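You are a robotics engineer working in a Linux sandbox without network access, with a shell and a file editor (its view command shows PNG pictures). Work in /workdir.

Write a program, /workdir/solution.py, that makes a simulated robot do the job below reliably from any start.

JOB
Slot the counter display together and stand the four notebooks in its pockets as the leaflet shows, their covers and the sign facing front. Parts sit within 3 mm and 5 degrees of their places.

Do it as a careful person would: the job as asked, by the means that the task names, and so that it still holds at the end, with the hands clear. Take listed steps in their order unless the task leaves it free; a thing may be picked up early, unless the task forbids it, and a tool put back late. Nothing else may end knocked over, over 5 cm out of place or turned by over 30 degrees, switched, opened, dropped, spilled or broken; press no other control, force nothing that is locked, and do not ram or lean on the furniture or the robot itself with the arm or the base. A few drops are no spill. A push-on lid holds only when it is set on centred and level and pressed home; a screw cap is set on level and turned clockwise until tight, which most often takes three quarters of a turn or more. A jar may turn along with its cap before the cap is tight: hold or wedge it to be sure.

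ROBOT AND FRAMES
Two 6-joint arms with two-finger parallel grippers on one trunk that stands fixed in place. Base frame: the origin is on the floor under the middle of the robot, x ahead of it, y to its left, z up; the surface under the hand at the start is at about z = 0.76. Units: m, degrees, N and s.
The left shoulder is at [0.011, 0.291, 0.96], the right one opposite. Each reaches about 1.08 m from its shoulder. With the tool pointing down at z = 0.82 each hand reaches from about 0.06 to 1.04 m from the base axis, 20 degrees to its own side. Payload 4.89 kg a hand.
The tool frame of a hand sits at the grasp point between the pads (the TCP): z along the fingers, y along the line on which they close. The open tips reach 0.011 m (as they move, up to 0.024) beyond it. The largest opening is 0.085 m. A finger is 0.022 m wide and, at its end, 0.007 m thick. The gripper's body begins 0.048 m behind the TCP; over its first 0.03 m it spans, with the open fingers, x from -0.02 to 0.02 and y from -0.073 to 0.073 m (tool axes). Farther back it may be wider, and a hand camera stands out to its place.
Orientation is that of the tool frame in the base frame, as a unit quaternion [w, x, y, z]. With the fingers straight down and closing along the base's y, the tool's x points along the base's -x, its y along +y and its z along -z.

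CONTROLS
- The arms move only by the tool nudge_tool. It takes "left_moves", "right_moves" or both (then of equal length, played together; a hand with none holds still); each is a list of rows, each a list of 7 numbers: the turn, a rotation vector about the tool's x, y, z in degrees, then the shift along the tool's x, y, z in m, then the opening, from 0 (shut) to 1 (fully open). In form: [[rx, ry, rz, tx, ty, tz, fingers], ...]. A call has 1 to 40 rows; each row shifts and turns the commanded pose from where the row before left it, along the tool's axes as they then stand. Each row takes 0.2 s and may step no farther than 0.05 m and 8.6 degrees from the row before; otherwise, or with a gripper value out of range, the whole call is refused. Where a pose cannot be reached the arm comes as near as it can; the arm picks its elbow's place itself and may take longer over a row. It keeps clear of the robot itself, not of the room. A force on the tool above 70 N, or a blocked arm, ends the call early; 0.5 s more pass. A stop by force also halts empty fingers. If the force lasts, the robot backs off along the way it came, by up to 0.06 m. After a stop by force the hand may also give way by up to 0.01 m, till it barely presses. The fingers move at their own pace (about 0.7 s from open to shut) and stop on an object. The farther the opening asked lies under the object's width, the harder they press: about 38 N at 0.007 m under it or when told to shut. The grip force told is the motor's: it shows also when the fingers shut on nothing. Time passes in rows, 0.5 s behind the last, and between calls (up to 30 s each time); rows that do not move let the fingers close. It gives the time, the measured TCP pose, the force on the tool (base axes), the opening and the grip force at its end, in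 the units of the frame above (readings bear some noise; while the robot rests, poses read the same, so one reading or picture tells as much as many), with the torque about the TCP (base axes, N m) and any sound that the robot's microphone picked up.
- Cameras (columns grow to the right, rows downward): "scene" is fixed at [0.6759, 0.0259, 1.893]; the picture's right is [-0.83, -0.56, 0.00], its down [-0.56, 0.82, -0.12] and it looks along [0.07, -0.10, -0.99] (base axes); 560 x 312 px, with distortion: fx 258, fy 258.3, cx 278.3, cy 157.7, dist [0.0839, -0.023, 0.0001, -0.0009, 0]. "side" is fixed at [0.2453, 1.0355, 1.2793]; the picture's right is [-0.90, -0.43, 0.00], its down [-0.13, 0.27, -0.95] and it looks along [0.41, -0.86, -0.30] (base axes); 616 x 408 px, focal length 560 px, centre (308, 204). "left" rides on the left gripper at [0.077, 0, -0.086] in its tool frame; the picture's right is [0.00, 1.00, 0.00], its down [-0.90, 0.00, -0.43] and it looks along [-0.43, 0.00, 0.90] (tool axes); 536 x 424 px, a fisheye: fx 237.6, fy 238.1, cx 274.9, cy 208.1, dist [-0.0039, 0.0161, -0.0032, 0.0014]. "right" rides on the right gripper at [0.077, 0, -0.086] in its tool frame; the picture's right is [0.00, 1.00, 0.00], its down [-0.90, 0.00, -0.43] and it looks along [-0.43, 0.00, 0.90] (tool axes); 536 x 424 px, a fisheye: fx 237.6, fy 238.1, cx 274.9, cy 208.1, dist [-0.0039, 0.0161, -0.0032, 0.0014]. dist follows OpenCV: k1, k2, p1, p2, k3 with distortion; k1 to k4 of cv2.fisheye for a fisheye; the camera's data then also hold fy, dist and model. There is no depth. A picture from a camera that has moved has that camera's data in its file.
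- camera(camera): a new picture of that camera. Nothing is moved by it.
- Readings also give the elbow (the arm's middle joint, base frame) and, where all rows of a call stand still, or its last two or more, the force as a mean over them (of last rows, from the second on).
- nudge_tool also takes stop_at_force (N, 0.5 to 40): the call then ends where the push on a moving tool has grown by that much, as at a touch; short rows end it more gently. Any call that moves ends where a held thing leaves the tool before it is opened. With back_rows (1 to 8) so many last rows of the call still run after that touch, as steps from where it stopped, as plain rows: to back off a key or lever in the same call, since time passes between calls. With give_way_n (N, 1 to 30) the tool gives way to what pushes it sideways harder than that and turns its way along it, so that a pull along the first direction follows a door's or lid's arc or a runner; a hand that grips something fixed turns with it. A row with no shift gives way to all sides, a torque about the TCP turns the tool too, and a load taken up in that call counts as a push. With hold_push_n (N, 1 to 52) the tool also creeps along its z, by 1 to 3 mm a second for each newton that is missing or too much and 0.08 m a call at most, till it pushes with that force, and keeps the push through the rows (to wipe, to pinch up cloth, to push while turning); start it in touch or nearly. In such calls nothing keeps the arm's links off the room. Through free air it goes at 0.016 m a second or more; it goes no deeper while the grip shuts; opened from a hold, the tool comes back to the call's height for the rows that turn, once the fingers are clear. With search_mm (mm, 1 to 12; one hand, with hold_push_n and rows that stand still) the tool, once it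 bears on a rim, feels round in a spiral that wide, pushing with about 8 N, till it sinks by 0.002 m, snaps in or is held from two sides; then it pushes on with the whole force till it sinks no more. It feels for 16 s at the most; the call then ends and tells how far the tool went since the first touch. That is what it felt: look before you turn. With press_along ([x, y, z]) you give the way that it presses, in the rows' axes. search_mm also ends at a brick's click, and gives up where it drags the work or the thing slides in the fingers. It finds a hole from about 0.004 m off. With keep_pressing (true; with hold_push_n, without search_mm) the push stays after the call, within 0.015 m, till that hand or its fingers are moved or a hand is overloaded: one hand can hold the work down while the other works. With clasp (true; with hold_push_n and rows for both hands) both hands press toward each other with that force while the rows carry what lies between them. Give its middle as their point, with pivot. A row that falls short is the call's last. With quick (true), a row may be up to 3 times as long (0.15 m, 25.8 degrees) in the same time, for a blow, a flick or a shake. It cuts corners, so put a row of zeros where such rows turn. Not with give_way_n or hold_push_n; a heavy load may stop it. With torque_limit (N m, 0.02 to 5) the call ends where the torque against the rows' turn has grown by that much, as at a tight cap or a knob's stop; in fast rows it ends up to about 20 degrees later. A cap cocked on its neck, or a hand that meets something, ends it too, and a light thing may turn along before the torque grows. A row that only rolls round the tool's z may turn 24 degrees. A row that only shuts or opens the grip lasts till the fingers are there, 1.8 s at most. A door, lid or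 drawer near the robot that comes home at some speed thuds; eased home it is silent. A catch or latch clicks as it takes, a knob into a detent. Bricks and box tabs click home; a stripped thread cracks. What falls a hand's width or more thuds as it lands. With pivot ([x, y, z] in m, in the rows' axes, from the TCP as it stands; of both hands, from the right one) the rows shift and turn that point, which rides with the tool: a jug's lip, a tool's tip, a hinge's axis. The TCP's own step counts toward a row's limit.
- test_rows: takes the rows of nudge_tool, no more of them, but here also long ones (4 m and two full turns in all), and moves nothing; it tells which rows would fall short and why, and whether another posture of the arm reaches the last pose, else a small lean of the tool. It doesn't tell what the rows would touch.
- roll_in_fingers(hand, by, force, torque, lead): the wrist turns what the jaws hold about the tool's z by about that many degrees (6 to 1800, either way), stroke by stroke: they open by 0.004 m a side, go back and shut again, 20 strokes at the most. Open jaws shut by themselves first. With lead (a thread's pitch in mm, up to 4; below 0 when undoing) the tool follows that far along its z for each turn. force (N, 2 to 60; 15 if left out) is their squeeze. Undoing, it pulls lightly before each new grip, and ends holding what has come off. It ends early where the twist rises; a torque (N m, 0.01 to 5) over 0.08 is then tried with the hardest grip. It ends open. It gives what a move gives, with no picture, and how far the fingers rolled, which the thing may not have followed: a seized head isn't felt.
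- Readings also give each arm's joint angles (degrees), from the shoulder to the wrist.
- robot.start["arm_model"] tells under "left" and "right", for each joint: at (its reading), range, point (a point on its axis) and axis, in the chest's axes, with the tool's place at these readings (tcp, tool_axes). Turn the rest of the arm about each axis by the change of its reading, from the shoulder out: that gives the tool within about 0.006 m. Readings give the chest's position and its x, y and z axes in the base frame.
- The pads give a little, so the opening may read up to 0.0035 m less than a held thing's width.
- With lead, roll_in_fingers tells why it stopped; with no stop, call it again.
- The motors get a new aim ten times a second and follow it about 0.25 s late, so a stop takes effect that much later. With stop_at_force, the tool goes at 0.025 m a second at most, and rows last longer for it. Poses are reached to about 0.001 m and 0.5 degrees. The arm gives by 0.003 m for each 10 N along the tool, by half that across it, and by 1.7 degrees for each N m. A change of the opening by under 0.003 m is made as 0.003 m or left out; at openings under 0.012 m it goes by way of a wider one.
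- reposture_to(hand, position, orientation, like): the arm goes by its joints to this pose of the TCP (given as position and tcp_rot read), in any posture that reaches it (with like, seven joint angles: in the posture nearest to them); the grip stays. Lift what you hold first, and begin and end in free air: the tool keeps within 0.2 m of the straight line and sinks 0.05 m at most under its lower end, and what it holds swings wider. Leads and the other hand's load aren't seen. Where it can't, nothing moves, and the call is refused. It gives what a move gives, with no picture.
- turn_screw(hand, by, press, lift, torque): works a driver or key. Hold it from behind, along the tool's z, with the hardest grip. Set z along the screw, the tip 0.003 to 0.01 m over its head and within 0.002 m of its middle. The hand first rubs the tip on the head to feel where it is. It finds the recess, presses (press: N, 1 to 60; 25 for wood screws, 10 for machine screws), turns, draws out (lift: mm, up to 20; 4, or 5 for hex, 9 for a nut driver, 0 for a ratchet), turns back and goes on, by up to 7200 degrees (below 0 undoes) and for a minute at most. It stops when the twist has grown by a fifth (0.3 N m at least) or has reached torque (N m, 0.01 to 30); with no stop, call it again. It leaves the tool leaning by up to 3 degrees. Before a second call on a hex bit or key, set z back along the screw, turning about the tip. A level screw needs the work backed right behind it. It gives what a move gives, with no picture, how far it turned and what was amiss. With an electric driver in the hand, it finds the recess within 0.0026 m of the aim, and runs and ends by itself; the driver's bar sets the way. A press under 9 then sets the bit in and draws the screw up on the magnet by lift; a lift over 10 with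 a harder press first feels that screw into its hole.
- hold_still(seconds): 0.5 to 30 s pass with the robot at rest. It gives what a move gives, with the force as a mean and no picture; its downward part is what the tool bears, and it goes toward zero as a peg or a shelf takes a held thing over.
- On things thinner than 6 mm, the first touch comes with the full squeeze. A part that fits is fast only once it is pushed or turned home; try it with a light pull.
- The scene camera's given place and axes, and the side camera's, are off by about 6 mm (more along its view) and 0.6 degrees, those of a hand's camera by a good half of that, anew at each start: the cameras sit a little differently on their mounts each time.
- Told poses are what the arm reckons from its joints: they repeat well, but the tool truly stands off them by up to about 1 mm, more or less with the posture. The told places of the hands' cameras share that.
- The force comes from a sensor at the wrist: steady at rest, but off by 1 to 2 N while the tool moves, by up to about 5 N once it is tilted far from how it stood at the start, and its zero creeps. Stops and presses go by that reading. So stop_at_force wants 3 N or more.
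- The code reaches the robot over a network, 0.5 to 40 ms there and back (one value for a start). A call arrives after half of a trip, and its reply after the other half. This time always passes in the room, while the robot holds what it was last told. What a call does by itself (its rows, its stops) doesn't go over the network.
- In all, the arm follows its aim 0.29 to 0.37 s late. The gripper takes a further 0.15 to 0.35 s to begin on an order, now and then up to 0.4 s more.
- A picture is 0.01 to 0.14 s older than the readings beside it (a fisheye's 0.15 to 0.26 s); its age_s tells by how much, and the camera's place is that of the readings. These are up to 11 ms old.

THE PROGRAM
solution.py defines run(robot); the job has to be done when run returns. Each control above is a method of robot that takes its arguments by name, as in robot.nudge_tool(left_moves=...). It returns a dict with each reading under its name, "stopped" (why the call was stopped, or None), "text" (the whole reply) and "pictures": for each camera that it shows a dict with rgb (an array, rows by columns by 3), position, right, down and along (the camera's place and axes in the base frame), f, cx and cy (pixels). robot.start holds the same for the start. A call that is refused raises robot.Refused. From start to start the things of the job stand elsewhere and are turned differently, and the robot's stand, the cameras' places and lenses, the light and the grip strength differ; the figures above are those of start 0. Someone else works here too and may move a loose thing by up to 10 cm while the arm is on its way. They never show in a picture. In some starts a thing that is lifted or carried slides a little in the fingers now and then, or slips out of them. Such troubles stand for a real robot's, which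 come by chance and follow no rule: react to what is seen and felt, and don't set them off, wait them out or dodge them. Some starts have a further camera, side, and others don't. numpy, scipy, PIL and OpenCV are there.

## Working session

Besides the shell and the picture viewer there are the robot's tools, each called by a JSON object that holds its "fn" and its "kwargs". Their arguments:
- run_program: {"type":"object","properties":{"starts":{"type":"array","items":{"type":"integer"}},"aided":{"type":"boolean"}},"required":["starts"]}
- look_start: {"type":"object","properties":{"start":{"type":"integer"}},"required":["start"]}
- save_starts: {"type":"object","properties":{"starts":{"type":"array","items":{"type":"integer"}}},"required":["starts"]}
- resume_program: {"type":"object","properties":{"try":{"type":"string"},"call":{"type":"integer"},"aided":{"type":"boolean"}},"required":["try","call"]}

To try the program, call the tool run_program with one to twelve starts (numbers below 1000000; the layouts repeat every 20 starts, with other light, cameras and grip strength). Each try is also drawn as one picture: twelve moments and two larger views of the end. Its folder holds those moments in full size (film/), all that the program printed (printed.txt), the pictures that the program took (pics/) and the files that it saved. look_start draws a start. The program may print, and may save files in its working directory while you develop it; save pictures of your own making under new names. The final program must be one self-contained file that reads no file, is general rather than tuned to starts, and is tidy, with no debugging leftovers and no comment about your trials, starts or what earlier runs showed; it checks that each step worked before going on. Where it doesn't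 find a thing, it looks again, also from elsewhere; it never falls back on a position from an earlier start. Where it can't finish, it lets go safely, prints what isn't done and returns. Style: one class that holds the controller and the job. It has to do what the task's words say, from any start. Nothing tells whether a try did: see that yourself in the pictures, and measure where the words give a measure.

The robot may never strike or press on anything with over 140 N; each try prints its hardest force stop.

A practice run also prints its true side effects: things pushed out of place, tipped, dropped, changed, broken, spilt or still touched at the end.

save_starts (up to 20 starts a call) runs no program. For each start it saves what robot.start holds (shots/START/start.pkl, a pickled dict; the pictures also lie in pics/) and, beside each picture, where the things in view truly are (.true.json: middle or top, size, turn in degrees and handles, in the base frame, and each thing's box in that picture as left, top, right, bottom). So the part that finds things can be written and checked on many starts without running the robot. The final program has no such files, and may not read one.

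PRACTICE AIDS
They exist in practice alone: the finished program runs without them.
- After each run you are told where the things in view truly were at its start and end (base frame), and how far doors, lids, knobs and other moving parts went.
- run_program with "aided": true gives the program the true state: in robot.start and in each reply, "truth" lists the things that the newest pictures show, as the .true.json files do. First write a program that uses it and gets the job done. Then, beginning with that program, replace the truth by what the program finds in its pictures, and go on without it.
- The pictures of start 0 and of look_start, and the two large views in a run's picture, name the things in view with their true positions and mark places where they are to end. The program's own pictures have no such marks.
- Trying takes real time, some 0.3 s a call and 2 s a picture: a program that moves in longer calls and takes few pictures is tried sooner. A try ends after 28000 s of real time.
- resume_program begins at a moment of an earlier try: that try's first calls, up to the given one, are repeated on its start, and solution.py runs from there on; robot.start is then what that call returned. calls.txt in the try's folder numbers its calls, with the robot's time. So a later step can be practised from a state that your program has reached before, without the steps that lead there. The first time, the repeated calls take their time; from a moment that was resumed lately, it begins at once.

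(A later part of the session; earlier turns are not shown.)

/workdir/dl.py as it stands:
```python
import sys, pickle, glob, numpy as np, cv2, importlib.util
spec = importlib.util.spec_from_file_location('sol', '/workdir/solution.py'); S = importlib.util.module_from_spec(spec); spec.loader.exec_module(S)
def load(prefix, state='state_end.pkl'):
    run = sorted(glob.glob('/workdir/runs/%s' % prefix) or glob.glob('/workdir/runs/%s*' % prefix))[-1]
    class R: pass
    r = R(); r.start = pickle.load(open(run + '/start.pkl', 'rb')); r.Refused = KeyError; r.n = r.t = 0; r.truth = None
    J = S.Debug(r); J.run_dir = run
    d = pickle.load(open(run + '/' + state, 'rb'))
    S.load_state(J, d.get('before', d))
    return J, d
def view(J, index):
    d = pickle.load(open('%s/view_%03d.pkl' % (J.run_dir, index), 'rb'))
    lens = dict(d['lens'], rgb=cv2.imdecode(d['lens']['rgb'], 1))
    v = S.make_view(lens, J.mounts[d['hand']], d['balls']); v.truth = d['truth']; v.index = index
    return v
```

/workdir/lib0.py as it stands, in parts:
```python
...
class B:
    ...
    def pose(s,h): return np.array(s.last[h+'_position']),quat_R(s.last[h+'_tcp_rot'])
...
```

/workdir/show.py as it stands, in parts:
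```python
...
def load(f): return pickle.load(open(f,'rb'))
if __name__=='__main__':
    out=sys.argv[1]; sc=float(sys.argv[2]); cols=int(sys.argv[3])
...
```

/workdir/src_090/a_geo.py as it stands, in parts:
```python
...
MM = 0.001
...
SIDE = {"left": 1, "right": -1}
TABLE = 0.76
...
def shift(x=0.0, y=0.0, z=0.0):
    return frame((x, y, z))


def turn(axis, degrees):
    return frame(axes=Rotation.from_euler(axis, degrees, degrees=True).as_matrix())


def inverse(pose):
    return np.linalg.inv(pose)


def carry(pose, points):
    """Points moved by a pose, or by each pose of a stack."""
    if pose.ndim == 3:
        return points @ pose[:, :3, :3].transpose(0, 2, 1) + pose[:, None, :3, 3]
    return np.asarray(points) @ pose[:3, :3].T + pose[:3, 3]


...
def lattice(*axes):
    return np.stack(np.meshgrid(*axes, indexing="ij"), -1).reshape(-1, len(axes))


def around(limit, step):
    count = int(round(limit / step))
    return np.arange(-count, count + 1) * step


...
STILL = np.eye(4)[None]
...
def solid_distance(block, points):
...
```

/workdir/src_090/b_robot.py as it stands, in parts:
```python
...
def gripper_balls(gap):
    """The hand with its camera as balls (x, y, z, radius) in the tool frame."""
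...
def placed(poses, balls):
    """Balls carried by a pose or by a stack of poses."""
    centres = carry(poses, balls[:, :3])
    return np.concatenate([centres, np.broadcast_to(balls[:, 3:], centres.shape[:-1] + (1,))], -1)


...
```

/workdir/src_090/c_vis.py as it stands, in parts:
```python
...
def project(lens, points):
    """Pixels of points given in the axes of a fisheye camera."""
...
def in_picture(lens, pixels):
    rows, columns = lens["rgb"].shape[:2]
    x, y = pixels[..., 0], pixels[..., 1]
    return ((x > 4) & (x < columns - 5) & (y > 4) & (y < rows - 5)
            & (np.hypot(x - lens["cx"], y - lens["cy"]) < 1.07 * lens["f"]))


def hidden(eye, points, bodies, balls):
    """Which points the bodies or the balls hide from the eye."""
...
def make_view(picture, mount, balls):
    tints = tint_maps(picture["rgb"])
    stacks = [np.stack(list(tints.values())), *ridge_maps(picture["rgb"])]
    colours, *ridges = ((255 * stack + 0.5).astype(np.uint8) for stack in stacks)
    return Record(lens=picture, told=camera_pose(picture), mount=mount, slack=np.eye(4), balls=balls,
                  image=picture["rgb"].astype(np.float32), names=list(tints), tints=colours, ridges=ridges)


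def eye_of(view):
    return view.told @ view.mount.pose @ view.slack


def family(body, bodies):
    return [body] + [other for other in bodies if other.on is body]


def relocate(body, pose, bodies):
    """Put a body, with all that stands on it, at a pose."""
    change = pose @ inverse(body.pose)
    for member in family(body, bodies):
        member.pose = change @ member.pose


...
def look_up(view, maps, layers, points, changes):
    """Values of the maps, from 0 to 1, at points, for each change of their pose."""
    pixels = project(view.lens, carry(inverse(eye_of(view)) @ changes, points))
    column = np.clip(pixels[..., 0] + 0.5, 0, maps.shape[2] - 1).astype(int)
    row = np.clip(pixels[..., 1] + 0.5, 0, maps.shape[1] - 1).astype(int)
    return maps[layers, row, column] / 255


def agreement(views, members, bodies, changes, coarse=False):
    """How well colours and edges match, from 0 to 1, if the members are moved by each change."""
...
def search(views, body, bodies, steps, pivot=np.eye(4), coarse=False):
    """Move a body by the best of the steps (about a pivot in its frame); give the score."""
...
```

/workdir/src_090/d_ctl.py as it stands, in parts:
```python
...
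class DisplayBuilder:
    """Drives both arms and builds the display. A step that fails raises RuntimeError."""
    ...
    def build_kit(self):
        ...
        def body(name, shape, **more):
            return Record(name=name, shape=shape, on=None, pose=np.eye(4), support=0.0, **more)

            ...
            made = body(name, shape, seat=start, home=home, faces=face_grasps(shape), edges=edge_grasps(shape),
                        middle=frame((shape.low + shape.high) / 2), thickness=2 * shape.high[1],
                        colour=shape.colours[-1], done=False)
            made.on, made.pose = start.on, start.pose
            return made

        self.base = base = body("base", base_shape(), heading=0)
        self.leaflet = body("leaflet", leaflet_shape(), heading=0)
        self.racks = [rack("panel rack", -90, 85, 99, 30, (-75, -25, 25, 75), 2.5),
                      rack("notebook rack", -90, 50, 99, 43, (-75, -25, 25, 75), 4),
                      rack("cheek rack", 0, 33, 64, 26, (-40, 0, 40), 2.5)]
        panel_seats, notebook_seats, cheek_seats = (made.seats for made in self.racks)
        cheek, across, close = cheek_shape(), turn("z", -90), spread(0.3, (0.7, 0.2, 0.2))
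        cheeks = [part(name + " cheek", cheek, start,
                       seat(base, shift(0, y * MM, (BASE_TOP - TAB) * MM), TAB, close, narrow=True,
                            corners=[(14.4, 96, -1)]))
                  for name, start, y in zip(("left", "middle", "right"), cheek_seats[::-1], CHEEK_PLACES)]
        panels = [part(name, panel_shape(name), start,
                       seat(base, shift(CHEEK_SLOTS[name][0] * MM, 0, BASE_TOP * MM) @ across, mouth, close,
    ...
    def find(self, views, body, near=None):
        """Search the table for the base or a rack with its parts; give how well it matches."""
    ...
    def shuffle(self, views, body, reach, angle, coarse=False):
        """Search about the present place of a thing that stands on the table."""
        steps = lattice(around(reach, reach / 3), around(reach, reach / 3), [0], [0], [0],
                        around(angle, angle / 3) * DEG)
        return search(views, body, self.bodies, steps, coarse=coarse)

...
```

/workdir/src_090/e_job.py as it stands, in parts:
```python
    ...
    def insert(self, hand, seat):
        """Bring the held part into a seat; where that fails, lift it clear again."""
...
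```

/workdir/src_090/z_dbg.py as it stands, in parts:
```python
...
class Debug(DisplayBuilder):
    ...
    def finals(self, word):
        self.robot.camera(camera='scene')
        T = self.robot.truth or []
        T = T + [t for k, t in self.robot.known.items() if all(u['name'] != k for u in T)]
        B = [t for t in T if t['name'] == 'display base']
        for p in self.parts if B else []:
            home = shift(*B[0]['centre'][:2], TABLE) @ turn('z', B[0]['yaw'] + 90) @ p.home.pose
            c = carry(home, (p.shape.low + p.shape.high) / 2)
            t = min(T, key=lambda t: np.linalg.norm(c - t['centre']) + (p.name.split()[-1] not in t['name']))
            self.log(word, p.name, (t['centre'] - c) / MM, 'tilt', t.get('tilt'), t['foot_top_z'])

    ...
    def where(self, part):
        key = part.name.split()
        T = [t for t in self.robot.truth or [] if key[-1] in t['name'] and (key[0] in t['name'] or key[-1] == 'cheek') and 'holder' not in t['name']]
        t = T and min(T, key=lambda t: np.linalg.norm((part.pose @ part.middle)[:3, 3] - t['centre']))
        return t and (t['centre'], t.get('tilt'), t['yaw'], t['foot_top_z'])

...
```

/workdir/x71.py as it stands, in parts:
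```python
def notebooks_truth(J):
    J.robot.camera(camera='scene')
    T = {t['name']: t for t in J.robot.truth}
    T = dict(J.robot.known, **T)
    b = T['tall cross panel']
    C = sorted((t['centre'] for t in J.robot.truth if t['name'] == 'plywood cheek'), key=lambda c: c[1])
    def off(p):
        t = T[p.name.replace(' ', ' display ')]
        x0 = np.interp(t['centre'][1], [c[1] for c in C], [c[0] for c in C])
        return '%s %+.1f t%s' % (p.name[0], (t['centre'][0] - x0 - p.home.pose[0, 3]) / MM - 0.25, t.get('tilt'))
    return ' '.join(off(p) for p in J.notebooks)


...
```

```bash
cd /workdir && cat > t_sv.py <<'EOF'
import sys, os, json, re, time
from dl import *
def layout_truth(n):
    T={}
    for f in glob.glob('shots/%d/pics/*.true.json'%(n%20)):
        for t in json.load(open(f))['things']:
            if t['name']=='plywood cheek': T.setdefault('cheeks',{})[tuple(t['centre'])]=t
            else: T[t['name']]=t
    R={}
    R['cheek rack']=np.mean(list(T['cheeks']),0)[:2] if len(T['cheeks'])==3 else np.array(T['cheek holder']['centre'][:2])
    R['panel rack']=(np.array(T['medium cross panel']['centre'])+T['tall cross panel']['centre'])[:2]/2
    R['notebook rack']=(np.array(T['purple display notebook']['centre'])+T['red display notebook']['centre'])[:2]/2
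    R['base']=np.array(T['display base']['centre'][:2]) if 'display base' in T else None
    return R
def cases():
    seen={}
    for d in sorted(glob.glob('runs/*_start*')):
        n=int(d.split('start')[1])
        if int(d[5:8])<12: continue
        if os.path.exists(d+'/view_002.pkl') and os.path.exists(d+'/case_001_find.pkl') or os.path.exists(d+'/pics/007_right.png'): seen[n]=d
    return seen
def fresh(n,d):
    class R: pass
    r=R(); r.start=pickle.load(open(d+'/start.pkl' if os.path.exists(d+'/start.pkl') else 'shots/%d/start.pkl'%(n%20),'rb')); r.Refused=KeyError
    J=S.DisplayBuilder(r); J.run_dir=d
    if os.path.exists(d+'/view_002.pkl'): V=[view(J,1),view(J,2)]
    else:
        V=[]
        for f,h in (('006_left','left'),('007_right','right')):
            lens=json.load(open('%s/pics/%s.json'%(d,f))); lens['rgb']=cv2.imread('%s/pics/%s.png'%(d,f))[...,::-1].copy()
            tool=S.shift(0.58,0.24*S.SIDE[h],1.15)@S.turn('y',-10)@S.DOWN
            own=S.gripper_balls(0.085); own=S.placed(tool,own[own[:,0]<0.05])+(0,0,0,0.001)
            V.append(S.make_view(lens,J.mounts[h],own))
    return J,V
if __name__=='__main__':
    C=cases(); ns=[int(a) for a in sys.argv[1:] if a.isdigit()] or sorted(C)
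    if 'even' in sys.argv: ns=ns[::2]
    if 'odd' in sys.argv: ns=ns[1::2]
    for n in ns:
        J,V=fresh(n,C[n]); R=layout_truth(n); out='%3d'%n; t=time.time()
        for b in [J.base]+J.racks:
            J.bodies+=S.family(b,J.parts); s=J.find(V,b)
            c,e=S.agreement(V,S.family(b,J.bodies),J.bodies,S.STILL)[:,0]
            err=-1 if R[b.name] is None else np.linalg.norm(b.pose[:2,3]-R[b.name])*1000
            out+=' | %s %.2f c%.2f e%.2f %3.0f%s'%(b.name[:5],s,c,e,err,' BAD' if err>20 else '')
        print(out,'%.0fs'%(time.time()-t),flush=True)
EOF
python3 t_sv.py 216 215; (python3 t_sv.py even > /tmp/sv0.txt 2>&1 & python3 t_sv.py odd > /tmp/sv1.txt 2>&1; wait); sort -n /tmp/sv0.txt /tmp/sv1.txt
```

```text
216 | base 0.74 c0.80 e0.68   6 | panel 0.71 c0.87 e0.55   3 | noteb 0.70 c0.77 e0.62   7 | cheek 0.65 c0.95 e0.34 703 BAD 4s
215 | base 0.81 c0.87 e0.76   1 | panel 0.75 c0.87 e0.63   2 | noteb 0.69 c0.79 e0.57   2 | cheek 0.75 c0.95 e0.55   2 4s
  0 | base 0.73 c0.80 e0.66  -1 | panel 0.73 c0.87 e0.58   3 | noteb 0.70 c0.82 e0.60   8 | cheek 0.66 c0.87 e0.45   9 4s
  1 | base 0.75 c0.84 e0.66   6 | panel 0.69 c0.84 e0.55   5 | noteb 0.64 c0.80 e0.49   4 | cheek 0.69 c0.91 e0.47   5 4s
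  2 | base 0.70 c0.82 e0.56  -1 | panel 0.70 c0.85 e0.54   2 | noteb 0.67 c0.81 e0.53   2 | cheek 0.66 c0.89 e0.43   3 5s
  3 | base 0.74 c0.83 e0.64   4 | panel 0.68 c0.82 e0.53   5 | noteb 0.68 c0.78 e0.58   4 | cheek 0.68 c0.89 e0.42   2 5s
  4 | base 0.79 c0.86 e0.71   3 | panel 0.74 c0.86 e0.60   2 | noteb 0.67 c0.77 e0.55   4 | cheek 0.67 c0.92 e0.43   3 5s
  5 | base 0.81 c0.86 e0.75   2 | panel 0.77 c0.88 e0.65   2 | noteb 0.71 c0.80 e0.61   4 | cheek 0.72 c0.90 e0.54   1 4s
  6 | base 0.66 c0.81 e0.51   2 | panel 0.72 c0.87 e0.57   1 | noteb 0.63 c0.78 e0.48   6 | cheek 0.66 c0.91 e0.42   9 5s
  7 | base 0.79 c0.87 e0.72   3 | panel 0.71 c0.83 e0.58   2 | noteb 0.67 c0.78 e0.56   6 | cheek 0.68 c0.91 e0.45   3 5s
  8 | base 0.74 c0.80 e0.68   9 | panel 0.75 c0.88 e0.61   8 | noteb 0.73 c0.83 e0.63   7 | cheek 0.65 c0.87 e0.44   6 4s
  9 | base 0.81 c0.88 e0.75  -1 | panel 0.71 c0.87 e0.54   3 | noteb 0.68 c0.81 e0.55   6 | cheek 0.71 c0.92 e0.50   6 5s
 10 | base 0.78 c0.84 e0.71  -1 | panel 0.73 c0.90 e0.56   4 | noteb 0.66 c0.77 e0.54   2 | cheek 0.72 c0.93 e0.50   3 4s
 11 | base 0.78 c0.85 e0.70   4 | panel 0.72 c0.88 e0.56   6 | noteb 0.72 c0.84 e0.59   4 | cheek 0.71 c0.93 e0.48   5 4s
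 12 | base 0.78 c0.85 e0.71  -1 | panel 0.71 c0.84 e0.58   3 | noteb 0.69 c0.74 e0.64   3 | cheek 0.67 c0.92 e0.42   3 4s
 13 | base 0.75 c0.84 e0.65   7 | panel 0.73 c0.86 e0.60   6 | noteb 0.67 c0.81 e0.53   6 | cheek 0.64 c0.89 e0.39   1 4s
 14 | base 0.84 c0.90 e0.78   5 | panel 0.74 c0.90 e0.58   5 | noteb 0.75 c0.85 e0.64   3 | cheek 0.74 c0.93 e0.55   5 4s
 15 | base 0.75 c0.85 e0.64   3 | panel 0.72 c0.86 e0.57   3 | noteb 0.65 c0.79 e0.51   5 | cheek 0.65 c0.88 e0.42   9 4s
 16 | base 0.76 c0.82 e0.70   1 | panel 0.74 c0.91 e0.57   1 | noteb 0.70 c0.79 e0.60   4 | cheek 0.65 c0.86 e0.42   1 4s
 17 | base 0.81 c0.88 e0.74   4 | panel 0.69 c0.80 e0.61   2 | noteb 0.73 c0.85 e0.62   3 | cheek 0.71 c0.94 e0.48   6 4s
 18 | base 0.82 c0.86 e0.76   5 | panel 0.74 c0.87 e0.60   6 | noteb 0.71 c0.83 e0.58   6 | cheek 0.73 c0.94 e0.51   6 5s
 19 | base 0.76 c0.84 e0.68   2 | panel 0.71 c0.85 e0.58   4 | noteb 0.64 c0.77 e0.52   9 | cheek 0.65 c0.88 e0.41   6 5s
 21 | base 0.85 c0.90 e0.79   3 | panel 0.76 c0.90 e0.64   4 | noteb 0.71 c0.84 e0.56   5 | cheek 0.71 c0.94 e0.48   4 5s
 23 | base 0.76 c0.85 e0.67   9 | panel 0.70 c0.85 e0.55   7 | noteb 0.69 c0.81 e0.57   7 | cheek 0.67 c0.89 e0.47   8 5s
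 24 | base 0.80 c0.87 e0.74   1 | panel 0.74 c0.86 e0.61   1 | noteb 0.73 c0.82 e0.64   1 | cheek 0.69 c0.94 e0.43   2 4s
 37 | base 0.75 c0.87 e0.63   3 | panel 0.64 c0.73 e0.53   4 | noteb 0.65 c0.81 e0.48   7 | cheek 0.66 c0.93 e0.39   5 4s
 40 | base 0.79 c0.84 e0.74  -1 | panel 0.76 c0.88 e0.65   3 | noteb 0.75 c0.84 e0.66   1 | cheek 0.71 c0.92 e0.52   2 4s
 41 | base 0.83 c0.89 e0.77   5 | panel 0.77 c0.89 e0.65   3 | noteb 0.68 c0.84 e0.52  11 | cheek 0.72 c0.95 e0.49   6 4s
 42 | base 0.80 c0.86 e0.74  -1 | panel 0.76 c0.90 e0.62   7 | noteb 0.70 c0.83 e0.58   6 | cheek 0.68 c0.91 e0.44   9 5s
 43 | base 0.82 c0.89 e0.75   2 | panel 0.74 c0.87 e0.61   1 | noteb 0.73 c0.84 e0.62   2 | cheek 0.70 c0.91 e0.49   2 5s
100 | base 0.78 c0.84 e0.71  -1 | panel 0.80 c0.89 e0.71   3 | noteb 0.68 c0.77 e0.57   5 | cheek 0.65 c0.85 e0.42   1 4s
102 | base 0.81 c0.84 e0.77  -1 | panel 0.74 c0.88 e0.61   7 | noteb 0.72 c0.82 e0.60   7 | cheek 0.69 c0.91 e0.48   8 5s
103 | base 0.81 c0.88 e0.75   7 | panel 0.69 c0.83 e0.55   5 | noteb 0.73 c0.83 e0.64   6 | cheek 0.71 c0.91 e0.51   8 5s
104 | base 0.80 c0.85 e0.74   7 | panel 0.73 c0.85 e0.60   6 | noteb 0.72 c0.79 e0.62   5 | cheek 0.67 c0.93 e0.41   7 5s
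105 | base 0.80 c0.85 e0.75   8 | panel 0.74 c0.87 e0.61   7 | noteb 0.69 c0.81 e0.58   8 | cheek 0.69 c0.91 e0.49   5 4s
106 | base 0.80 c0.87 e0.74   3 | panel 0.77 c0.91 e0.62   4 | noteb 0.68 c0.81 e0.54   5 | cheek 0.72 c0.94 e0.50   3 5s
107 | base 0.77 c0.87 e0.67   1 | panel 0.73 c0.90 e0.56   2 | noteb 0.68 c0.81 e0.55   3 | cheek 0.63 c0.88 e0.38   3 5s
108 | base 0.77 c0.82 e0.71   7 | panel 0.75 c0.87 e0.62   3 | noteb 0.72 c0.81 e0.62   6 | cheek 0.68 c0.89 e0.46   7 4s
109 | base 0.82 c0.89 e0.74  -1 | panel 0.76 c0.89 e0.62   3 | noteb 0.71 c0.83 e0.58   5 | cheek 0.72 c0.94 e0.49   5 4s
110 | base 0.79 c0.84 e0.72  -1 | panel 0.76 c0.87 e0.64   7 | noteb 0.68 c0.78 e0.58   1 | cheek 0.72 c0.92 e0.51   6 4s
111 | base 0.78 c0.86 e0.69   5 | panel 0.74 c0.90 e0.56   6 | noteb 0.68 c0.81 e0.56   4 | cheek 0.70 c0.93 e0.46   5 5s
112 | base 0.83 c0.88 e0.77  -1 | panel 0.74 c0.86 e0.63   3 | noteb 0.70 c0.75 e0.66   1 | cheek 0.70 c0.95 e0.44   5 5s
113 | base 0.82 c0.87 e0.77   2 | panel 0.77 c0.87 e0.65   5 | noteb 0.75 c0.84 e0.66   4 | cheek 0.73 c0.93 e0.53   3 4s
114 | base 0.79 c0.86 e0.71   1 | panel 0.72 c0.87 e0.58   2 | noteb 0.68 c0.82 e0.55   1 | cheek 0.68 c0.90 e0.45   2 4s
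115 | base 0.82 c0.89 e0.76   4 | panel 0.73 c0.86 e0.59   5 | noteb 0.67 c0.82 e0.52   3 | cheek 0.71 c0.91 e0.49   1 5s
116 | base 0.82 c0.85 e0.77   9 | panel 0.78 c0.91 e0.64  11 | noteb 0.69 c0.81 e0.59  10 | cheek 0.68 c0.89 e0.46  11 5s
117 | base 0.84 c0.89 e0.79   2 | panel 0.71 c0.78 e0.62   1 | noteb 0.71 c0.83 e0.58   2 | cheek 0.70 c0.93 e0.46   4 5s
118 | base 0.83 c0.88 e0.78   1 | panel 0.78 c0.92 e0.64   2 | noteb 0.72 c0.84 e0.60   3 | cheek 0.71 c0.92 e0.49   1 4s
119 | base 0.75 c0.83 e0.66   5 | panel 0.71 c0.85 e0.58   2 | noteb 0.63 c0.79 e0.47   6 | cheek 0.69 c0.91 e0.46   8 5s
124 | base 0.81 c0.87 e0.74   1 | panel 0.71 c0.86 e0.57   2 | noteb 0.69 c0.78 e0.58   3 | cheek 0.67 c0.93 e0.41   2 5s
129 | base 0.82 c0.88 e0.76  -1 | panel 0.76 c0.90 e0.59   0 | noteb 0.71 c0.83 e0.59   2 | cheek 0.75 c0.96 e0.54   3 5s
130 | base 0.81 c0.88 e0.75  -1 | panel 0.77 c0.90 e0.65   3 | noteb 0.73 c0.83 e0.62   1 | cheek 0.72 c0.96 e0.49   2 5s
131 | base 0.81 c0.88 e0.73   8 | panel 0.72 c0.89 e0.55   6 | noteb 0.70 c0.83 e0.57   4 | cheek 0.70 c0.94 e0.46   6 5s
132 | base 0.75 c0.82 e0.67  -1 | panel 0.69 c0.82 e0.57   5 | noteb 0.67 c0.73 e0.63   5 | cheek 0.67 c0.92 e0.42   6 5s
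133 | base 0.72 c0.82 e0.61   4 | panel 0.73 c0.89 e0.54   3 | noteb 0.63 c0.75 e0.51   5 | cheek 0.62 c0.89 e0.35   8 5s
134 | base 0.74 c0.84 e0.64   6 | panel 0.68 c0.82 e0.54   2 | noteb 0.62 c0.76 e0.48  10 | cheek 0.64 c0.89 e0.40  10 5s
135 | base 0.81 c0.88 e0.73   1 | panel 0.72 c0.86 e0.59   1 | noteb 0.69 c0.83 e0.56   3 | cheek 0.71 c0.92 e0.48   3 5s
136 | base 0.77 c0.83 e0.71   3 | panel 0.74 c0.90 e0.59   1 | noteb 0.73 c0.82 e0.63   6 | cheek 0.67 c0.89 e0.44   7 5s
137 | base 0.83 c0.87 e0.78   3 | panel 0.68 c0.77 e0.59   6 | noteb 0.69 c0.81 e0.56   6 | cheek 0.71 c0.93 e0.50   5 5s
138 | base 0.78 c0.85 e0.70   7 | panel 0.69 c0.86 e0.50   5 | noteb 0.72 c0.84 e0.60   5 | cheek 0.72 c0.93 e0.51   6 5s
139 | base 0.80 c0.87 e0.73   5 | panel 0.75 c0.86 e0.64   5 | noteb 0.66 c0.80 e0.52   4 | cheek 0.67 c0.90 e0.44   3 5s
140 | base 0.80 c0.85 e0.76  -1 | panel 0.77 c0.90 e0.64   5 | noteb 0.72 c0.83 e0.60   2 | cheek 0.70 c0.93 e0.48   7 5s
141 | base 0.79 c0.86 e0.71   9 | panel 0.74 c0.88 e0.61   5 | noteb 0.65 c0.82 e0.49   4 | cheek 0.69 c0.92 e0.46   8 5s
142 | base 0.75 c0.84 e0.65  -1 | panel 0.74 c0.89 e0.60   2 | noteb 0.70 c0.82 e0.57   7 | cheek 0.66 c0.88 e0.44   4 5s
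143 | base 0.81 c0.88 e0.75   4 | panel 0.71 c0.85 e0.58   5 | noteb 0.70 c0.80 e0.59   4 | cheek 0.71 c0.91 e0.51   4 5s
144 | base 0.75 c0.85 e0.66   5 | panel 0.73 c0.85 e0.60   7 | noteb 0.64 c0.74 e0.51   5 | cheek 0.62 c0.88 e0.36   3 4s
145 | base 0.75 c0.80 e0.70   4 | panel 0.70 c0.86 e0.54   7 | noteb 0.68 c0.78 e0.58   3 | cheek 0.71 c0.90 e0.51   3 4s
146 | base 0.75 c0.84 e0.65  10 | panel 0.74 c0.88 e0.59   4 | noteb 0.67 c0.82 e0.52   6 | cheek 0.68 c0.93 e0.43   7 4s
147 | base 0.81 c0.88 e0.74   2 | panel 0.73 c0.90 e0.57   3 | noteb 0.67 c0.82 e0.51   3 | cheek 0.68 c0.90 e0.45   2 4s
148 | base 0.73 c0.80 e0.65  11 | panel 0.71 c0.85 e0.56   3 | noteb 0.64 c0.78 e0.51   7 | cheek 0.63 c0.82 e0.41   7 4s
149 | base 0.77 c0.84 e0.69  -1 | panel 0.72 c0.88 e0.55   4 | noteb 0.67 c0.79 e0.55   8 | cheek 0.70 c0.91 e0.49   8 5s
150 | base 0.73 c0.80 e0.64  -1 | panel 0.76 c0.90 e0.63   4 | noteb 0.71 c0.82 e0.60   6 | cheek 0.72 c0.95 e0.49   4 4s
151 | base 0.84 c0.90 e0.77   3 | panel 0.76 c0.91 e0.62   3 | noteb 0.71 c0.86 e0.57   3 | cheek 0.71 c0.95 e0.47   5 4s
152 | base 0.83 c0.87 e0.78  -1 | panel 0.75 c0.87 e0.61   1 | noteb 0.67 c0.73 e0.61   7 | cheek 0.68 c0.92 e0.44   4 4s
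202 | base 0.74 c0.82 e0.67  -1 | panel 0.74 c0.88 e0.60   3 | noteb 0.65 c0.73 e0.56   1 | cheek 0.67 c0.88 e0.44   2 5s
203 | base 0.77 c0.87 e0.67   2 | panel 0.71 c0.87 e0.57   1 | noteb 0.68 c0.80 e0.56   2 | cheek 0.66 c0.90 e0.41   3 5s
209 | base 0.75 c0.86 e0.64  -1 | panel 0.71 c0.88 e0.52   2 | noteb 0.70 c0.83 e0.56   3 | cheek 0.70 c0.91 e0.47   5 4s
210 | base 0.77 c0.86 e0.69  -1 | panel 0.75 c0.89 e0.60   1 | noteb 0.67 c0.82 e0.50   7 | cheek 0.67 c0.91 e0.44   8 4s
211 | base 0.80 c0.87 e0.73   4 | panel 0.70 c0.87 e0.53   1 | noteb 0.69 c0.83 e0.54   3 | cheek 0.71 c0.94 e0.47   6 4s
212 | base 0.80 c0.87 e0.73  -1 | panel 0.72 c0.86 e0.59   1 | noteb 0.72 c0.78 e0.66   3 | cheek 0.68 c0.94 e0.42   3 4s
213 | base 0.81 c0.87 e0.74   4 | panel 0.75 c0.87 e0.65   1 | noteb 0.70 c0.82 e0.58   1 | cheek 0.69 c0.92 e0.46   3 4s
214 | base 0.71 c0.82 e0.59   5 | panel 0.69 c0.84 e0.52   3 | noteb 0.66 c0.76 e0.57   4 | cheek 0.66 c0.89 e0.43   7 4s
215 | base 0.81 c0.87 e0.76   1 | panel 0.75 c0.87 e0.63   2 | noteb 0.69 c0.79 e0.57   2 | cheek 0.75 c0.95 e0.55   2 4s
216 | base 0.74 c0.80 e0.68   6 | panel 0.71 c0.87 e0.55   3 | noteb 0.70 c0.77 e0.62   7 | cheek 0.65 c0.95 e0.34 703 BAD 4s
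217 | base 0.83 c0.88 e0.77   5 | panel 0.67 c0.74 e0.59   8 | noteb 0.68 c0.81 e0.54   0 | cheek 0.70 c0.93 e0.46   5 4s
218 | base 0.79 c0.84 e0.74   3 | panel 0.72 c0.88 e0.54   3 | noteb 0.72 c0.84 e0.59   3 | cheek 0.70 c0.91 e0.48   5 4s
300 | base 0.78 c0.84 e0.72  -1 | panel 0.75 c0.90 e0.61   3 | noteb 0.70 c0.82 e0.56   5 | cheek 0.68 c0.89 e0.46   6 4s
301 | base 0.79 c0.86 e0.71   1 | panel 0.73 c0.87 e0.60   2 | noteb 0.67 c0.82 e0.50   2 | cheek 0.69 c0.93 e0.45   0 5s
302 | base 0.83 c0.86 e0.78  -1 | panel 0.75 c0.88 e0.61   5 | noteb 0.74 c0.84 e0.63   7 | cheek 0.72 c0.94 e0.49   9 4s
303 | base 0.79 c0.87 e0.71   4 | panel 0.72 c0.88 e0.58   3 | noteb 0.65 c0.80 e0.49   4 | cheek 0.64 c0.87 e0.38   4 5s
304 | base 0.80 c0.86 e0.74   3 | panel 0.73 c0.84 e0.61   2 | noteb 0.74 c0.82 e0.64   4 | cheek 0.71 c0.96 e0.46   3 4s
305 | base 0.80 c0.85 e0.76   4 | panel 0.76 c0.89 e0.63   2 | noteb 0.66 c0.77 e0.54   7 | cheek 0.67 c0.88 e0.45   3 4s
306 | base 0.76 c0.85 e0.68   2 | panel 0.73 c0.89 e0.57   6 | noteb 0.70 c0.82 e0.59   2 | cheek 0.69 c0.91 e0.47   1 4s
307 | base 0.82 c0.88 e0.75   2 | panel 0.73 c0.85 e0.61   2 | noteb 0.71 c0.80 e0.62   2 | cheek 0.69 c0.91 e0.48   0 4s
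308 | base 0.80 c0.85 e0.75   4 | panel 0.79 c0.88 e0.69   4 | noteb 0.67 c0.80 e0.54   3 | cheek 0.68 c0.88 e0.47   8 4s
309 | base 0.80 c0.87 e0.73  -1 | panel 0.69 c0.86 e0.53   3 | noteb 0.73 c0.84 e0.61   1 | cheek 0.73 c0.92 e0.55   1 5s
310 | base 0.74 c0.78 e0.68  -1 | panel 0.74 c0.88 e0.60   4 | noteb 0.71 c0.81 e0.59   3 | cheek 0.71 c0.93 e0.50   5 4s
311 | base 0.78 c0.87 e0.70   2 | panel 0.74 c0.89 e0.58   1 | noteb 0.69 c0.83 e0.54   7 | cheek 0.69 c0.93 e0.44   4 5s
312 | base 0.80 c0.86 e0.73  -1 | panel 0.71 c0.84 e0.57   6 | noteb 0.69 c0.77 e0.62   1 | cheek 0.69 c0.92 e0.46   5 4s
313 | base 0.81 c0.88 e0.74   1 | panel 0.76 c0.89 e0.62   4 | noteb 0.69 c0.81 e0.57   4 | cheek 0.69 c0.93 e0.44   3 4s
314 | base 0.81 c0.88 e0.74   4 | panel 0.72 c0.82 e0.61   1 | noteb 0.77 c0.85 e0.69   7 | cheek 0.71 c0.92 e0.50   7 4s
315 | base 0.83 c0.89 e0.76   3 | panel 0.73 c0.85 e0.59   2 | noteb 0.69 c0.79 e0.59   7 | cheek 0.69 c0.92 e0.45   5 4s
316 | base 0.80 c0.83 e0.76   6 | panel 0.75 c0.88 e0.62   8 | noteb 0.74 c0.81 e0.66   5 | cheek 0.70 c0.89 e0.50   8 4s
317 | base 0.76 c0.86 e0.67   3 | panel 0.67 c0.76 e0.54   4 | noteb 0.68 c0.82 e0.53   2 | cheek 0.67 c0.94 e0.39   2 4s
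318 | base 0.78 c0.84 e0.72   1 | panel 0.74 c0.90 e0.59   2 | noteb 0.64 c0.79 e0.50   2 | cheek 0.68 c0.90 e0.47   6 4s
319 | base 0.73 c0.81 e0.66   5 | panel 0.68 c0.82 e0.55   5 | noteb 0.62 c0.76 e0.49   4 | cheek 0.68 c0.90 e0.45   7 4s
320 | base 0.82 c0.86 e0.78  -1 | panel 0.80 c0.90 e0.70   1 | noteb 0.74 c0.85 e0.63   4 | cheek 0.72 c0.93 e0.50   1 5s
321 | base 0.79 c0.86 e0.71   6 | panel 0.76 c0.89 e0.62   3 | noteb 0.64 c0.80 e0.48   7 | cheek 0.69 c0.92 e0.46   7 4s
322 | base 0.79 c0.85 e0.73  -1 | panel 0.73 c0.88 e0.59   4 | noteb 0.70 c0.82 e0.56   2 | cheek 0.68 c0.91 e0.45   4 4s
323 | base 0.80 c0.88 e0.72   5 | panel 0.72 c0.85 e0.58   4 | noteb 0.68 c0.81 e0.54   7 | cheek 0.68 c0.90 e0.45   4 4s
324 | base 0.77 c0.84 e0.69   4 | panel 0.74 c0.87 e0.60   2 | noteb 0.68 c0.77 e0.58   4 | cheek 0.68 c0.92 e0.44   4 4s
325 | base 0.75 c0.82 e0.68   7 | panel 0.74 c0.90 e0.59   8 | noteb 0.72 c0.82 e0.62   7 | cheek 0.70 c0.89 e0.53   5 4s
326 | base 0.72 c0.83 e0.62   2 | panel 0.74 c0.88 e0.59   3 | noteb 0.63 c0.78 e0.50   4 | cheek 0.64 c0.87 e0.38   7 4s
327 | base 0.84 c0.89 e0.80   5 | panel 0.76 c0.89 e0.64   5 | noteb 0.75 c0.84 e0.66   5 | cheek 0.73 c0.94 e0.52   7 4s
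328 | base 0.80 c0.85 e0.74   8 | panel 0.77 c0.89 e0.65   7 | noteb 0.71 c0.83 e0.60   6 | cheek 0.68 c0.91 e0.46   6 4s
329 | base 0.75 c0.86 e0.65  -1 | panel 0.70 c0.87 e0.54   1 | noteb 0.67 c0.80 e0.54   3 | cheek 0.67 c0.92 e0.42   3 4s
330 | base 0.82 c0.87 e0.76  -1 | panel 0.80 c0.90 e0.69   4 | noteb 0.73 c0.84 e0.62   7 | cheek 0.72 c0.94 e0.50   7 4s
331 | base 0.78 c0.87 e0.70   3 | panel 0.74 c0.87 e0.60   3 | noteb 0.68 c0.81 e0.54   3 | cheek 0.69 c0.93 e0.44   7 4s
332 | base 0.81 c0.87 e0.75  -1 | panel 0.73 c0.88 e0.57   4 | noteb 0.68 c0.75 e0.60   2 | cheek 0.64 c0.90 e0.38   6 4s
333 | base 0.85 c0.88 e0.81   2 | panel 0.75 c0.89 e0.63   4 | noteb 0.78 c0.87 e0.69   2 | cheek 0.75 c0.92 e0.57   1 4s
334 | base 0.76 c0.85 e0.67   4 | panel 0.72 c0.89 e0.56   4 | noteb 0.73 c0.83 e0.63   5 | cheek 0.68 c0.90 e0.46   7 4s
335 | base 0.73 c0.84 e0.63   5 | panel 0.69 c0.83 e0.53   0 | noteb 0.66 c0.79 e0.53   1 | cheek 0.67 c0.90 e0.45   2 4s
336 | base 0.82 c0.86 e0.79   1 | panel 0.80 c0.91 e0.68   3 | noteb 0.75 c0.83 e0.67   2 | cheek 0.71 c0.93 e0.50   3 4s
337 | base 0.77 c0.87 e0.67   6 | panel 0.65 c0.78 e0.50   4 | noteb 0.70 c0.84 e0.56   5 | cheek 0.69 c0.95 e0.44   8 4s
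```

```bash
cd /workdir && cat > t_sv2.py <<'EOF'
from t_sv import *
globals().update({k:v for k,v in vars(S).items() if not k.startswith('__') and k not in ('time','os','sys','pickle')})
def ring_tint(views, body, bodies, margin):
    edge=np.linspace(-1,1,9)
    ring=np.r_[lattice(edge,(-1,1),[0]),lattice((-1,1),edge,[0])]*(body.shape.high+margin)
    pts=carry(body.pose,ring); tot=cnt=0
    for v in views:
        eye=eye_of(v); seen=in_picture(v.lens,project(v.lens,carry(inverse(eye),pts)))&~hidden(eye[:3,3],pts,bodies,v.balls)
        tot+=look_up(v,v.tints,v.names.index('blue' if body.name=='base' else 'wood'),pts,STILL)[0]@seen; cnt+=seen.sum()
    return tot/max(cnt,1)
def cands(self, views, body, count=6):
    members = family(body, self.bodies)
    others = [other for other in self.bodies if all(other is not member for member in members)]
    spots = lattice(np.arange(0.45, 1.11, 0.015), np.arange(-0.7, 0.71, 0.015))
    for other in others:
        probes = np.insert(spots, 2, TABLE + 4 * MM, 1)
        local = carry(inverse(other.pose), probes)
        spots = spots[np.min([solid_distance(block, local) for block in other.shape.solids], 0) > 0.015]
    points = np.concatenate([carry(inverse(body.pose) @ m.pose, m.shape.skin[:, 0]) for m in members])
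    colours = np.concatenate([m.shape.colours for m in members])
    pick = np.nonzero(~np.isin(colours, ("white", "any")) & (points[:, 2] > 10 * MM))[0]
    pick = np.random.default_rng(0).permutation(pick)[:120]
    poses = np.tile(turn("z", body.heading), (len(spots), 1, 1))
    poses[:, :3, 3] = np.insert(spots, 2, TABLE, 1)
    rough = sum(look_up(view, view.tints, [view.names.index(c) for c in colours[pick]], points[pick], poses).mean(1) for view in views)
    out=[]
    for _ in range(count):
        centre = spots[rough.argmax()]; r=rough.max()/2
        rough = np.where(np.linalg.norm(spots - centre, axis=1) < 0.08, -1, rough)
        trials=[]
        for yaw in around(60,12):
            relocate(body, shift(*centre, self.table) @ turn("z", body.heading + yaw), self.bodies)
            steps = lattice(around(0.048, 0.008), around(0.048, 0.008), [0], [0], [0], [0])
            trials.append((search(views, body, self.bodies, steps, coarse=True), body.pose))
        cs,pose=max(trials,key=lambda t:t[0])
        relocate(body, pose, self.bodies); self.shuffle(views, body, 0.012, 9, coarse=True); s=self.shuffle(views, body, 0.004, 3)
        out.append(dict(rough=r,coarse=cs,score=s,pose=body.pose,ce=agreement(views,members,self.bodies,STILL)[:,0],ring=ring_tint(views,body,self.bodies,0.02),
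                        each=[agreement([v],members,self.bodies,STILL).mean() for v in views]))
    return out
if __name__=='__main__':
    C=cases(); ns=sorted(C)[int(sys.argv[1])::2]; D={}
    for n in ns:
        J,V=fresh(n,C[n]); R=layout_truth(n)
        for b in [J.base]+J.racks:
            J.bodies+=family(b,J.parts); cs=cands(J,V,b,5)
            tr=R[b.name] if R[b.name] is not None else max(cs,key=lambda c:c['score'])['pose'][:2,3]
            for c in cs: c['err']=np.linalg.norm(c['pose'][:2,3]-tr)
            relocate(b,min(cs,key=lambda c:c['err']-c['score']*.1)['pose'],J.bodies); D[n,b.name]=cs
    pickle.dump(D,open('/tmp/cands%s.pkl'%sys.argv[1],'wb'))
EOF
time (python3 t_sv2.py 0 & python3 t_sv2.py 1; wait)
cat > t_sv3.py <<'EOF'
import pickle, numpy as np
D={**pickle.load(open('/tmp/cands0.pkl','rb')),**pickle.load(open('/tmp/cands1.pkl','rb'))}
for name in ('base','panel rack','notebook rack','cheek rack'):
    rows=[]
    for (n,b),cs in D.items():
        if b!=name: continue
        T=[c for c in cs if c['err']<0.015]; F=[c for c in cs if c['err']>=0.015]
        if not T: print('no true',n,b); continue
        t=max(T,key=lambda c:c['score']); f=max(F,key=lambda c:c['score'])
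        rows.append((t['score']-f['score'],n,[c is t for c in cs].index(True),t,f))
    rows.sort(key=lambda r:r[0]); print(name,'true ring max %.2f'%max(r[3]['ring'] for r in rows),'rank',np.bincount([r[2] for r in rows]))
    for m,n,k,t,f in rows[:12]:
        s=lambda c:'s%.2f r%.2f ring%.2f each %.2f %.2f'%(c['score'],c['rough'],c['ring'],*c['each'])
        print('  %3d margin %.2f rank %d | T %s | F %s err %3.0f at %s'%(n,m,k,s(t),s(f),f['err']*1000,f['pose'][:2,3].round(2)))
EOF
python3 t_sv3.py
```

```text
base true ring max 0.19 rank [122]
  144 margin 0.12 rank 0 | T s0.75 r0.68 ring0.00 each 0.82 0.65 | F s0.63 r0.42 ring0.15 each 0.62 0.61 err  16 at [0.8  0.05]
  214 margin 0.13 rank 0 | T s0.70 r0.70 ring0.13 each 0.75 0.63 | F s0.58 r0.43 ring0.20 each 0.56 0.58 err  26 at [ 0.75 -0.01]
   16 margin 0.13 rank 0 | T s0.76 r0.69 ring0.00 each 0.77 0.72 | F s0.63 r0.43 ring0.17 each 0.64 0.59 err  21 at [0.85 0.09]
  133 margin 0.14 rank 0 | T s0.72 r0.70 ring0.00 each 0.78 0.61 | F s0.58 r0.44 ring0.11 each 0.63 0.49 err  18 at [0.7  0.14]
    1 margin 0.15 rank 0 | T s0.75 r0.72 ring0.00 each 0.71 0.76 | F s0.60 r0.46 ring0.12 each 0.59 0.58 err  16 at [ 0.75 -0.01]
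  311 margin 0.16 rank 0 | T s0.78 r0.76 ring0.00 each 0.73 0.81 | F s0.63 r0.46 ring0.14 each 0.59 0.64 err  21 at [ 0.75 -0.05]
  332 margin 0.16 rank 0 | T s0.81 r0.76 ring0.07 each 0.82 0.77 | F s0.65 r0.52 ring0.25 each 0.66 0.60 err  19 at [0.75 0.09]
  314 margin 0.17 rank 0 | T s0.81 r0.80 ring0.19 each 0.80 0.80 | F s0.64 r0.52 ring0.12 each 0.62 0.65 err  26 at [0.75 0.05]
  337 margin 0.17 rank 0 | T s0.76 r0.77 ring0.00 each 0.83 0.65 | F s0.59 r0.51 ring0.17 each 0.62 0.54 err  16 at [0.7  0.14]
  211 margin 0.17 rank 0 | T s0.80 r0.78 ring0.00 each 0.80 0.76 | F s0.63 r0.46 ring0.07 each 0.62 0.61 err  16 at [ 0.75 -0.01]
  109 margin 0.17 rank 0 | T s0.81 r0.80 ring0.06 each 0.81 0.79 | F s0.64 r0.50 ring0.07 each 0.63 0.63 err  19 at [ 0.75 -0.01]
   11 margin 0.18 rank 0 | T s0.78 r0.75 ring0.00 each 0.73 0.80 | F s0.60 r0.45 ring0.08 each 0.56 0.63 err  16 at [ 0.75 -0.01]
panel rack true ring max 0.04 rank [64 33 13  3  9]
   23 margin 0.03 rank 0 | T s0.69 r0.60 ring0.00 each 0.75 0.59 | F s0.66 r0.50 ring0.07 each 0.67 0.66 err  20 at [0.64 0.31]
  312 margin 0.04 rank 0 | T s0.71 r0.58 ring0.00 each 0.72 0.67 | F s0.67 r0.52 ring0.05 each 0.64 0.70 err  17 at [0.64 0.33]
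   15 margin 0.04 rank 0 | T s0.72 r0.50 ring0.00 each 0.76 0.62 | F s0.68 r0.38 ring0.05 each 0.66 0.68 err  17 at [0.69 0.29]
    1 margin 0.04 rank 0 | T s0.69 r0.58 ring0.00 each 0.74 0.63 | F s0.65 r0.37 ring0.00 each 0.62 0.69 err  17 at [0.7  0.28]
  203 margin 0.04 rank 0 | T s0.71 r0.58 ring0.00 each 0.74 0.66 | F s0.66 r0.45 ring0.06 each 0.65 0.70 err  17 at [0.65 0.31]
  302 margin 0.05 rank 0 | T s0.74 r0.54 ring0.00 each 0.74 0.74 | F s0.69 r0.45 ring0.03 each 0.68 0.70 err  21 at [0.79 0.25]
  321 margin 0.05 rank 0 | T s0.76 r0.62 ring0.00 each 0.81 0.67 | F s0.71 r0.36 ring0.05 each 0.71 0.71 err  17 at [0.7  0.28]
  335 margin 0.05 rank 0 | T s0.69 r0.49 ring0.00 each 0.71 0.63 | F s0.64 r0.31 ring0.05 each 0.60 0.66 err  17 at [0.7  0.29]
  141 margin 0.06 rank 4 | T s0.74 r0.33 ring0.00 each 0.81 0.64 | F s0.68 r0.38 ring0.04 each 0.67 0.69 err  17 at [0.7  0.28]
  145 margin 0.06 rank 2 | T s0.69 r0.36 ring0.00 each 0.72 0.66 | F s0.63 r0.36 ring0.03 each 0.64 0.59 err  17 at [0.78 0.31]
  325 margin 0.07 rank 1 | T s0.74 r0.41 ring0.00 each 0.77 0.68 | F s0.67 r0.39 ring0.03 each 0.69 0.63 err  18 at [0.78 0.31]
  132 margin 0.07 rank 0 | T s0.69 r0.56 ring0.00 each 0.72 0.62 | F s0.62 r0.50 ring0.05 each 0.64 0.58 err  18 at [0.64 0.33]
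notebook rack true ring max 0.22 rank [70 46  4  2]
  145 margin 0.07 rank 0 | T s0.68 r0.39 ring0.01 each 0.59 0.73 | F s0.61 r0.18 ring0.78 each 0.00 0.61 err 548 at [ 0.47 -0.73]
  105 margin 0.08 rank 1 | T s0.69 r0.27 ring0.04 each 0.65 0.71 | F s0.62 r0.18 ring0.89 each 0.00 0.59 err 553 at [ 0.47 -0.75]
  305 margin 0.08 rank 1 | T s0.66 r0.26 ring0.04 each 0.58 0.70 | F s0.58 r0.18 ring0.51 each 0.00 0.58 err 562 at [ 0.46 -0.74]
  332 margin 0.08 rank 0 | T s0.68 r0.43 ring0.10 each 0.60 0.73 | F s0.59 r0.25 ring0.25 each 0.66 0.52 err  17 at [ 0.65 -0.28]
  141 margin 0.10 rank 1 | T s0.65 r0.33 ring0.22 each 0.57 0.73 | F s0.55 r0.31 ring0.19 each 0.60 0.48 err  20 at [ 0.82 -0.44]
    6 margin 0.10 rank 0 | T s0.63 r0.47 ring0.11 each 0.66 0.58 | F s0.53 r0.34 ring0.19 each 0.60 0.44 err  16 at [ 0.79 -0.37]
  114 margin 0.11 rank 0 | T s0.68 r0.51 ring0.10 each 0.60 0.73 | F s0.57 r0.31 ring0.12 each 0.60 0.52 err  15 at [ 0.66 -0.36]
  325 margin 0.12 rank 0 | T s0.72 r0.40 ring0.01 each 0.64 0.75 | F s0.60 r0.18 ring0.62 each 0.00 0.59 err 563 at [ 0.46 -0.75]
  107 margin 0.12 rank 0 | T s0.68 r0.51 ring0.11 each 0.63 0.73 | F s0.56 r0.33 ring0.12 each 0.61 0.49 err  20 at [ 0.66 -0.23]
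  216 margin 0.13 rank 1 | T s0.68 r0.34 ring0.13 each 0.64 0.71 | F s0.55 r0.18 ring0.18 each 0.00 0.56 err 490 at [ 0.5  -0.66]
  133 margin 0.13 rank 0 | T s0.63 r0.43 ring0.06 each 0.49 0.78 | F s0.49 r0.25 ring0.10 each 0.52 0.50 err  21 at [ 0.71 -0.3 ]
    1 margin 0.14 rank 0 | T s0.64 r0.39 ring0.18 each 0.63 0.63 | F s0.51 r0.30 ring0.21 each 0.52 0.45 err  20 at [ 0.82 -0.44]
cheek rack true ring max 0.18 rank [118   1   1   1   1]
  216 margin -0.03 rank 0 | T s0.62 r0.73 ring0.01 each 0.65 0.52 | F s0.65 r0.50 ring0.48 each 0.00 0.65 err 703 at [ 0.4  -0.66]
  148 margin 0.02 rank 0 | T s0.61 r0.93 ring0.01 each 0.67 0.51 | F s0.59 r0.60 ring0.87 each 0.00 0.59 err 609 at [ 0.55 -0.62]
  326 margin 0.02 rank 0 | T s0.62 r0.87 ring0.03 each 0.70 0.52 | F s0.60 r0.50 ring0.73 each 0.00 0.61 err 524 at [ 0.45 -0.7 ]
  141 margin 0.03 rank 0 | T s0.69 r0.87 ring0.00 each 0.69 0.67 | F s0.66 r0.45 ring0.24 each 0.00 0.65 err 549 at [ 0.46 -0.76]
  149 margin 0.03 rank 0 | T s0.70 r0.89 ring0.04 each 0.61 0.76 | F s0.67 r0.46 ring0.21 each 0.00 0.67 err 618 at [ 0.45 -0.75]
  134 margin 0.03 rank 0 | T s0.64 r0.88 ring0.02 each 0.56 0.70 | F s0.61 r0.50 ring0.66 each 0.00 0.64 err 559 at [ 0.45 -0.7 ]
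  144 margin 0.03 rank 0 | T s0.62 r0.93 ring0.02 each 0.56 0.67 | F s0.58 r0.50 ring0.88 each 0.00 0.58 err 549 at [ 0.51 -0.66]
  321 margin 0.03 rank 0 | T s0.69 r0.88 ring0.00 each 0.66 0.71 | F s0.66 r0.45 ring0.36 each 0.00 0.67 err 556 at [ 0.45 -0.76]
    6 margin 0.04 rank 0 | T s0.63 r0.90 ring0.02 each 0.62 0.63 | F s0.60 r0.50 ring0.64 each 0.00 0.60 err 519 at [ 0.46 -0.7 ]
    3 margin 0.04 rank 0 | T s0.66 r0.86 ring0.18 each 0.69 0.59 | F s0.62 r0.50 ring0.76 each 0.00 0.62 err 586 at [ 0.46 -0.7 ]
   15 margin 0.04 rank 0 | T s0.65 r0.86 ring0.02 each 0.58 0.69 | F s0.60 r0.50 ring0.64 each 0.00 0.63 err 536 at [ 0.46 -0.7 ]
   11 margin 0.05 rank 0 | T s0.70 r0.91 ring0.10 each 0.69 0.69 | F s0.66 r0.47 ring0.33 each 0.00 0.66 err 583 at [ 0.46 -0.75]
real	8m28.993s
user	16m40.276s
sys	0m3.341s
```

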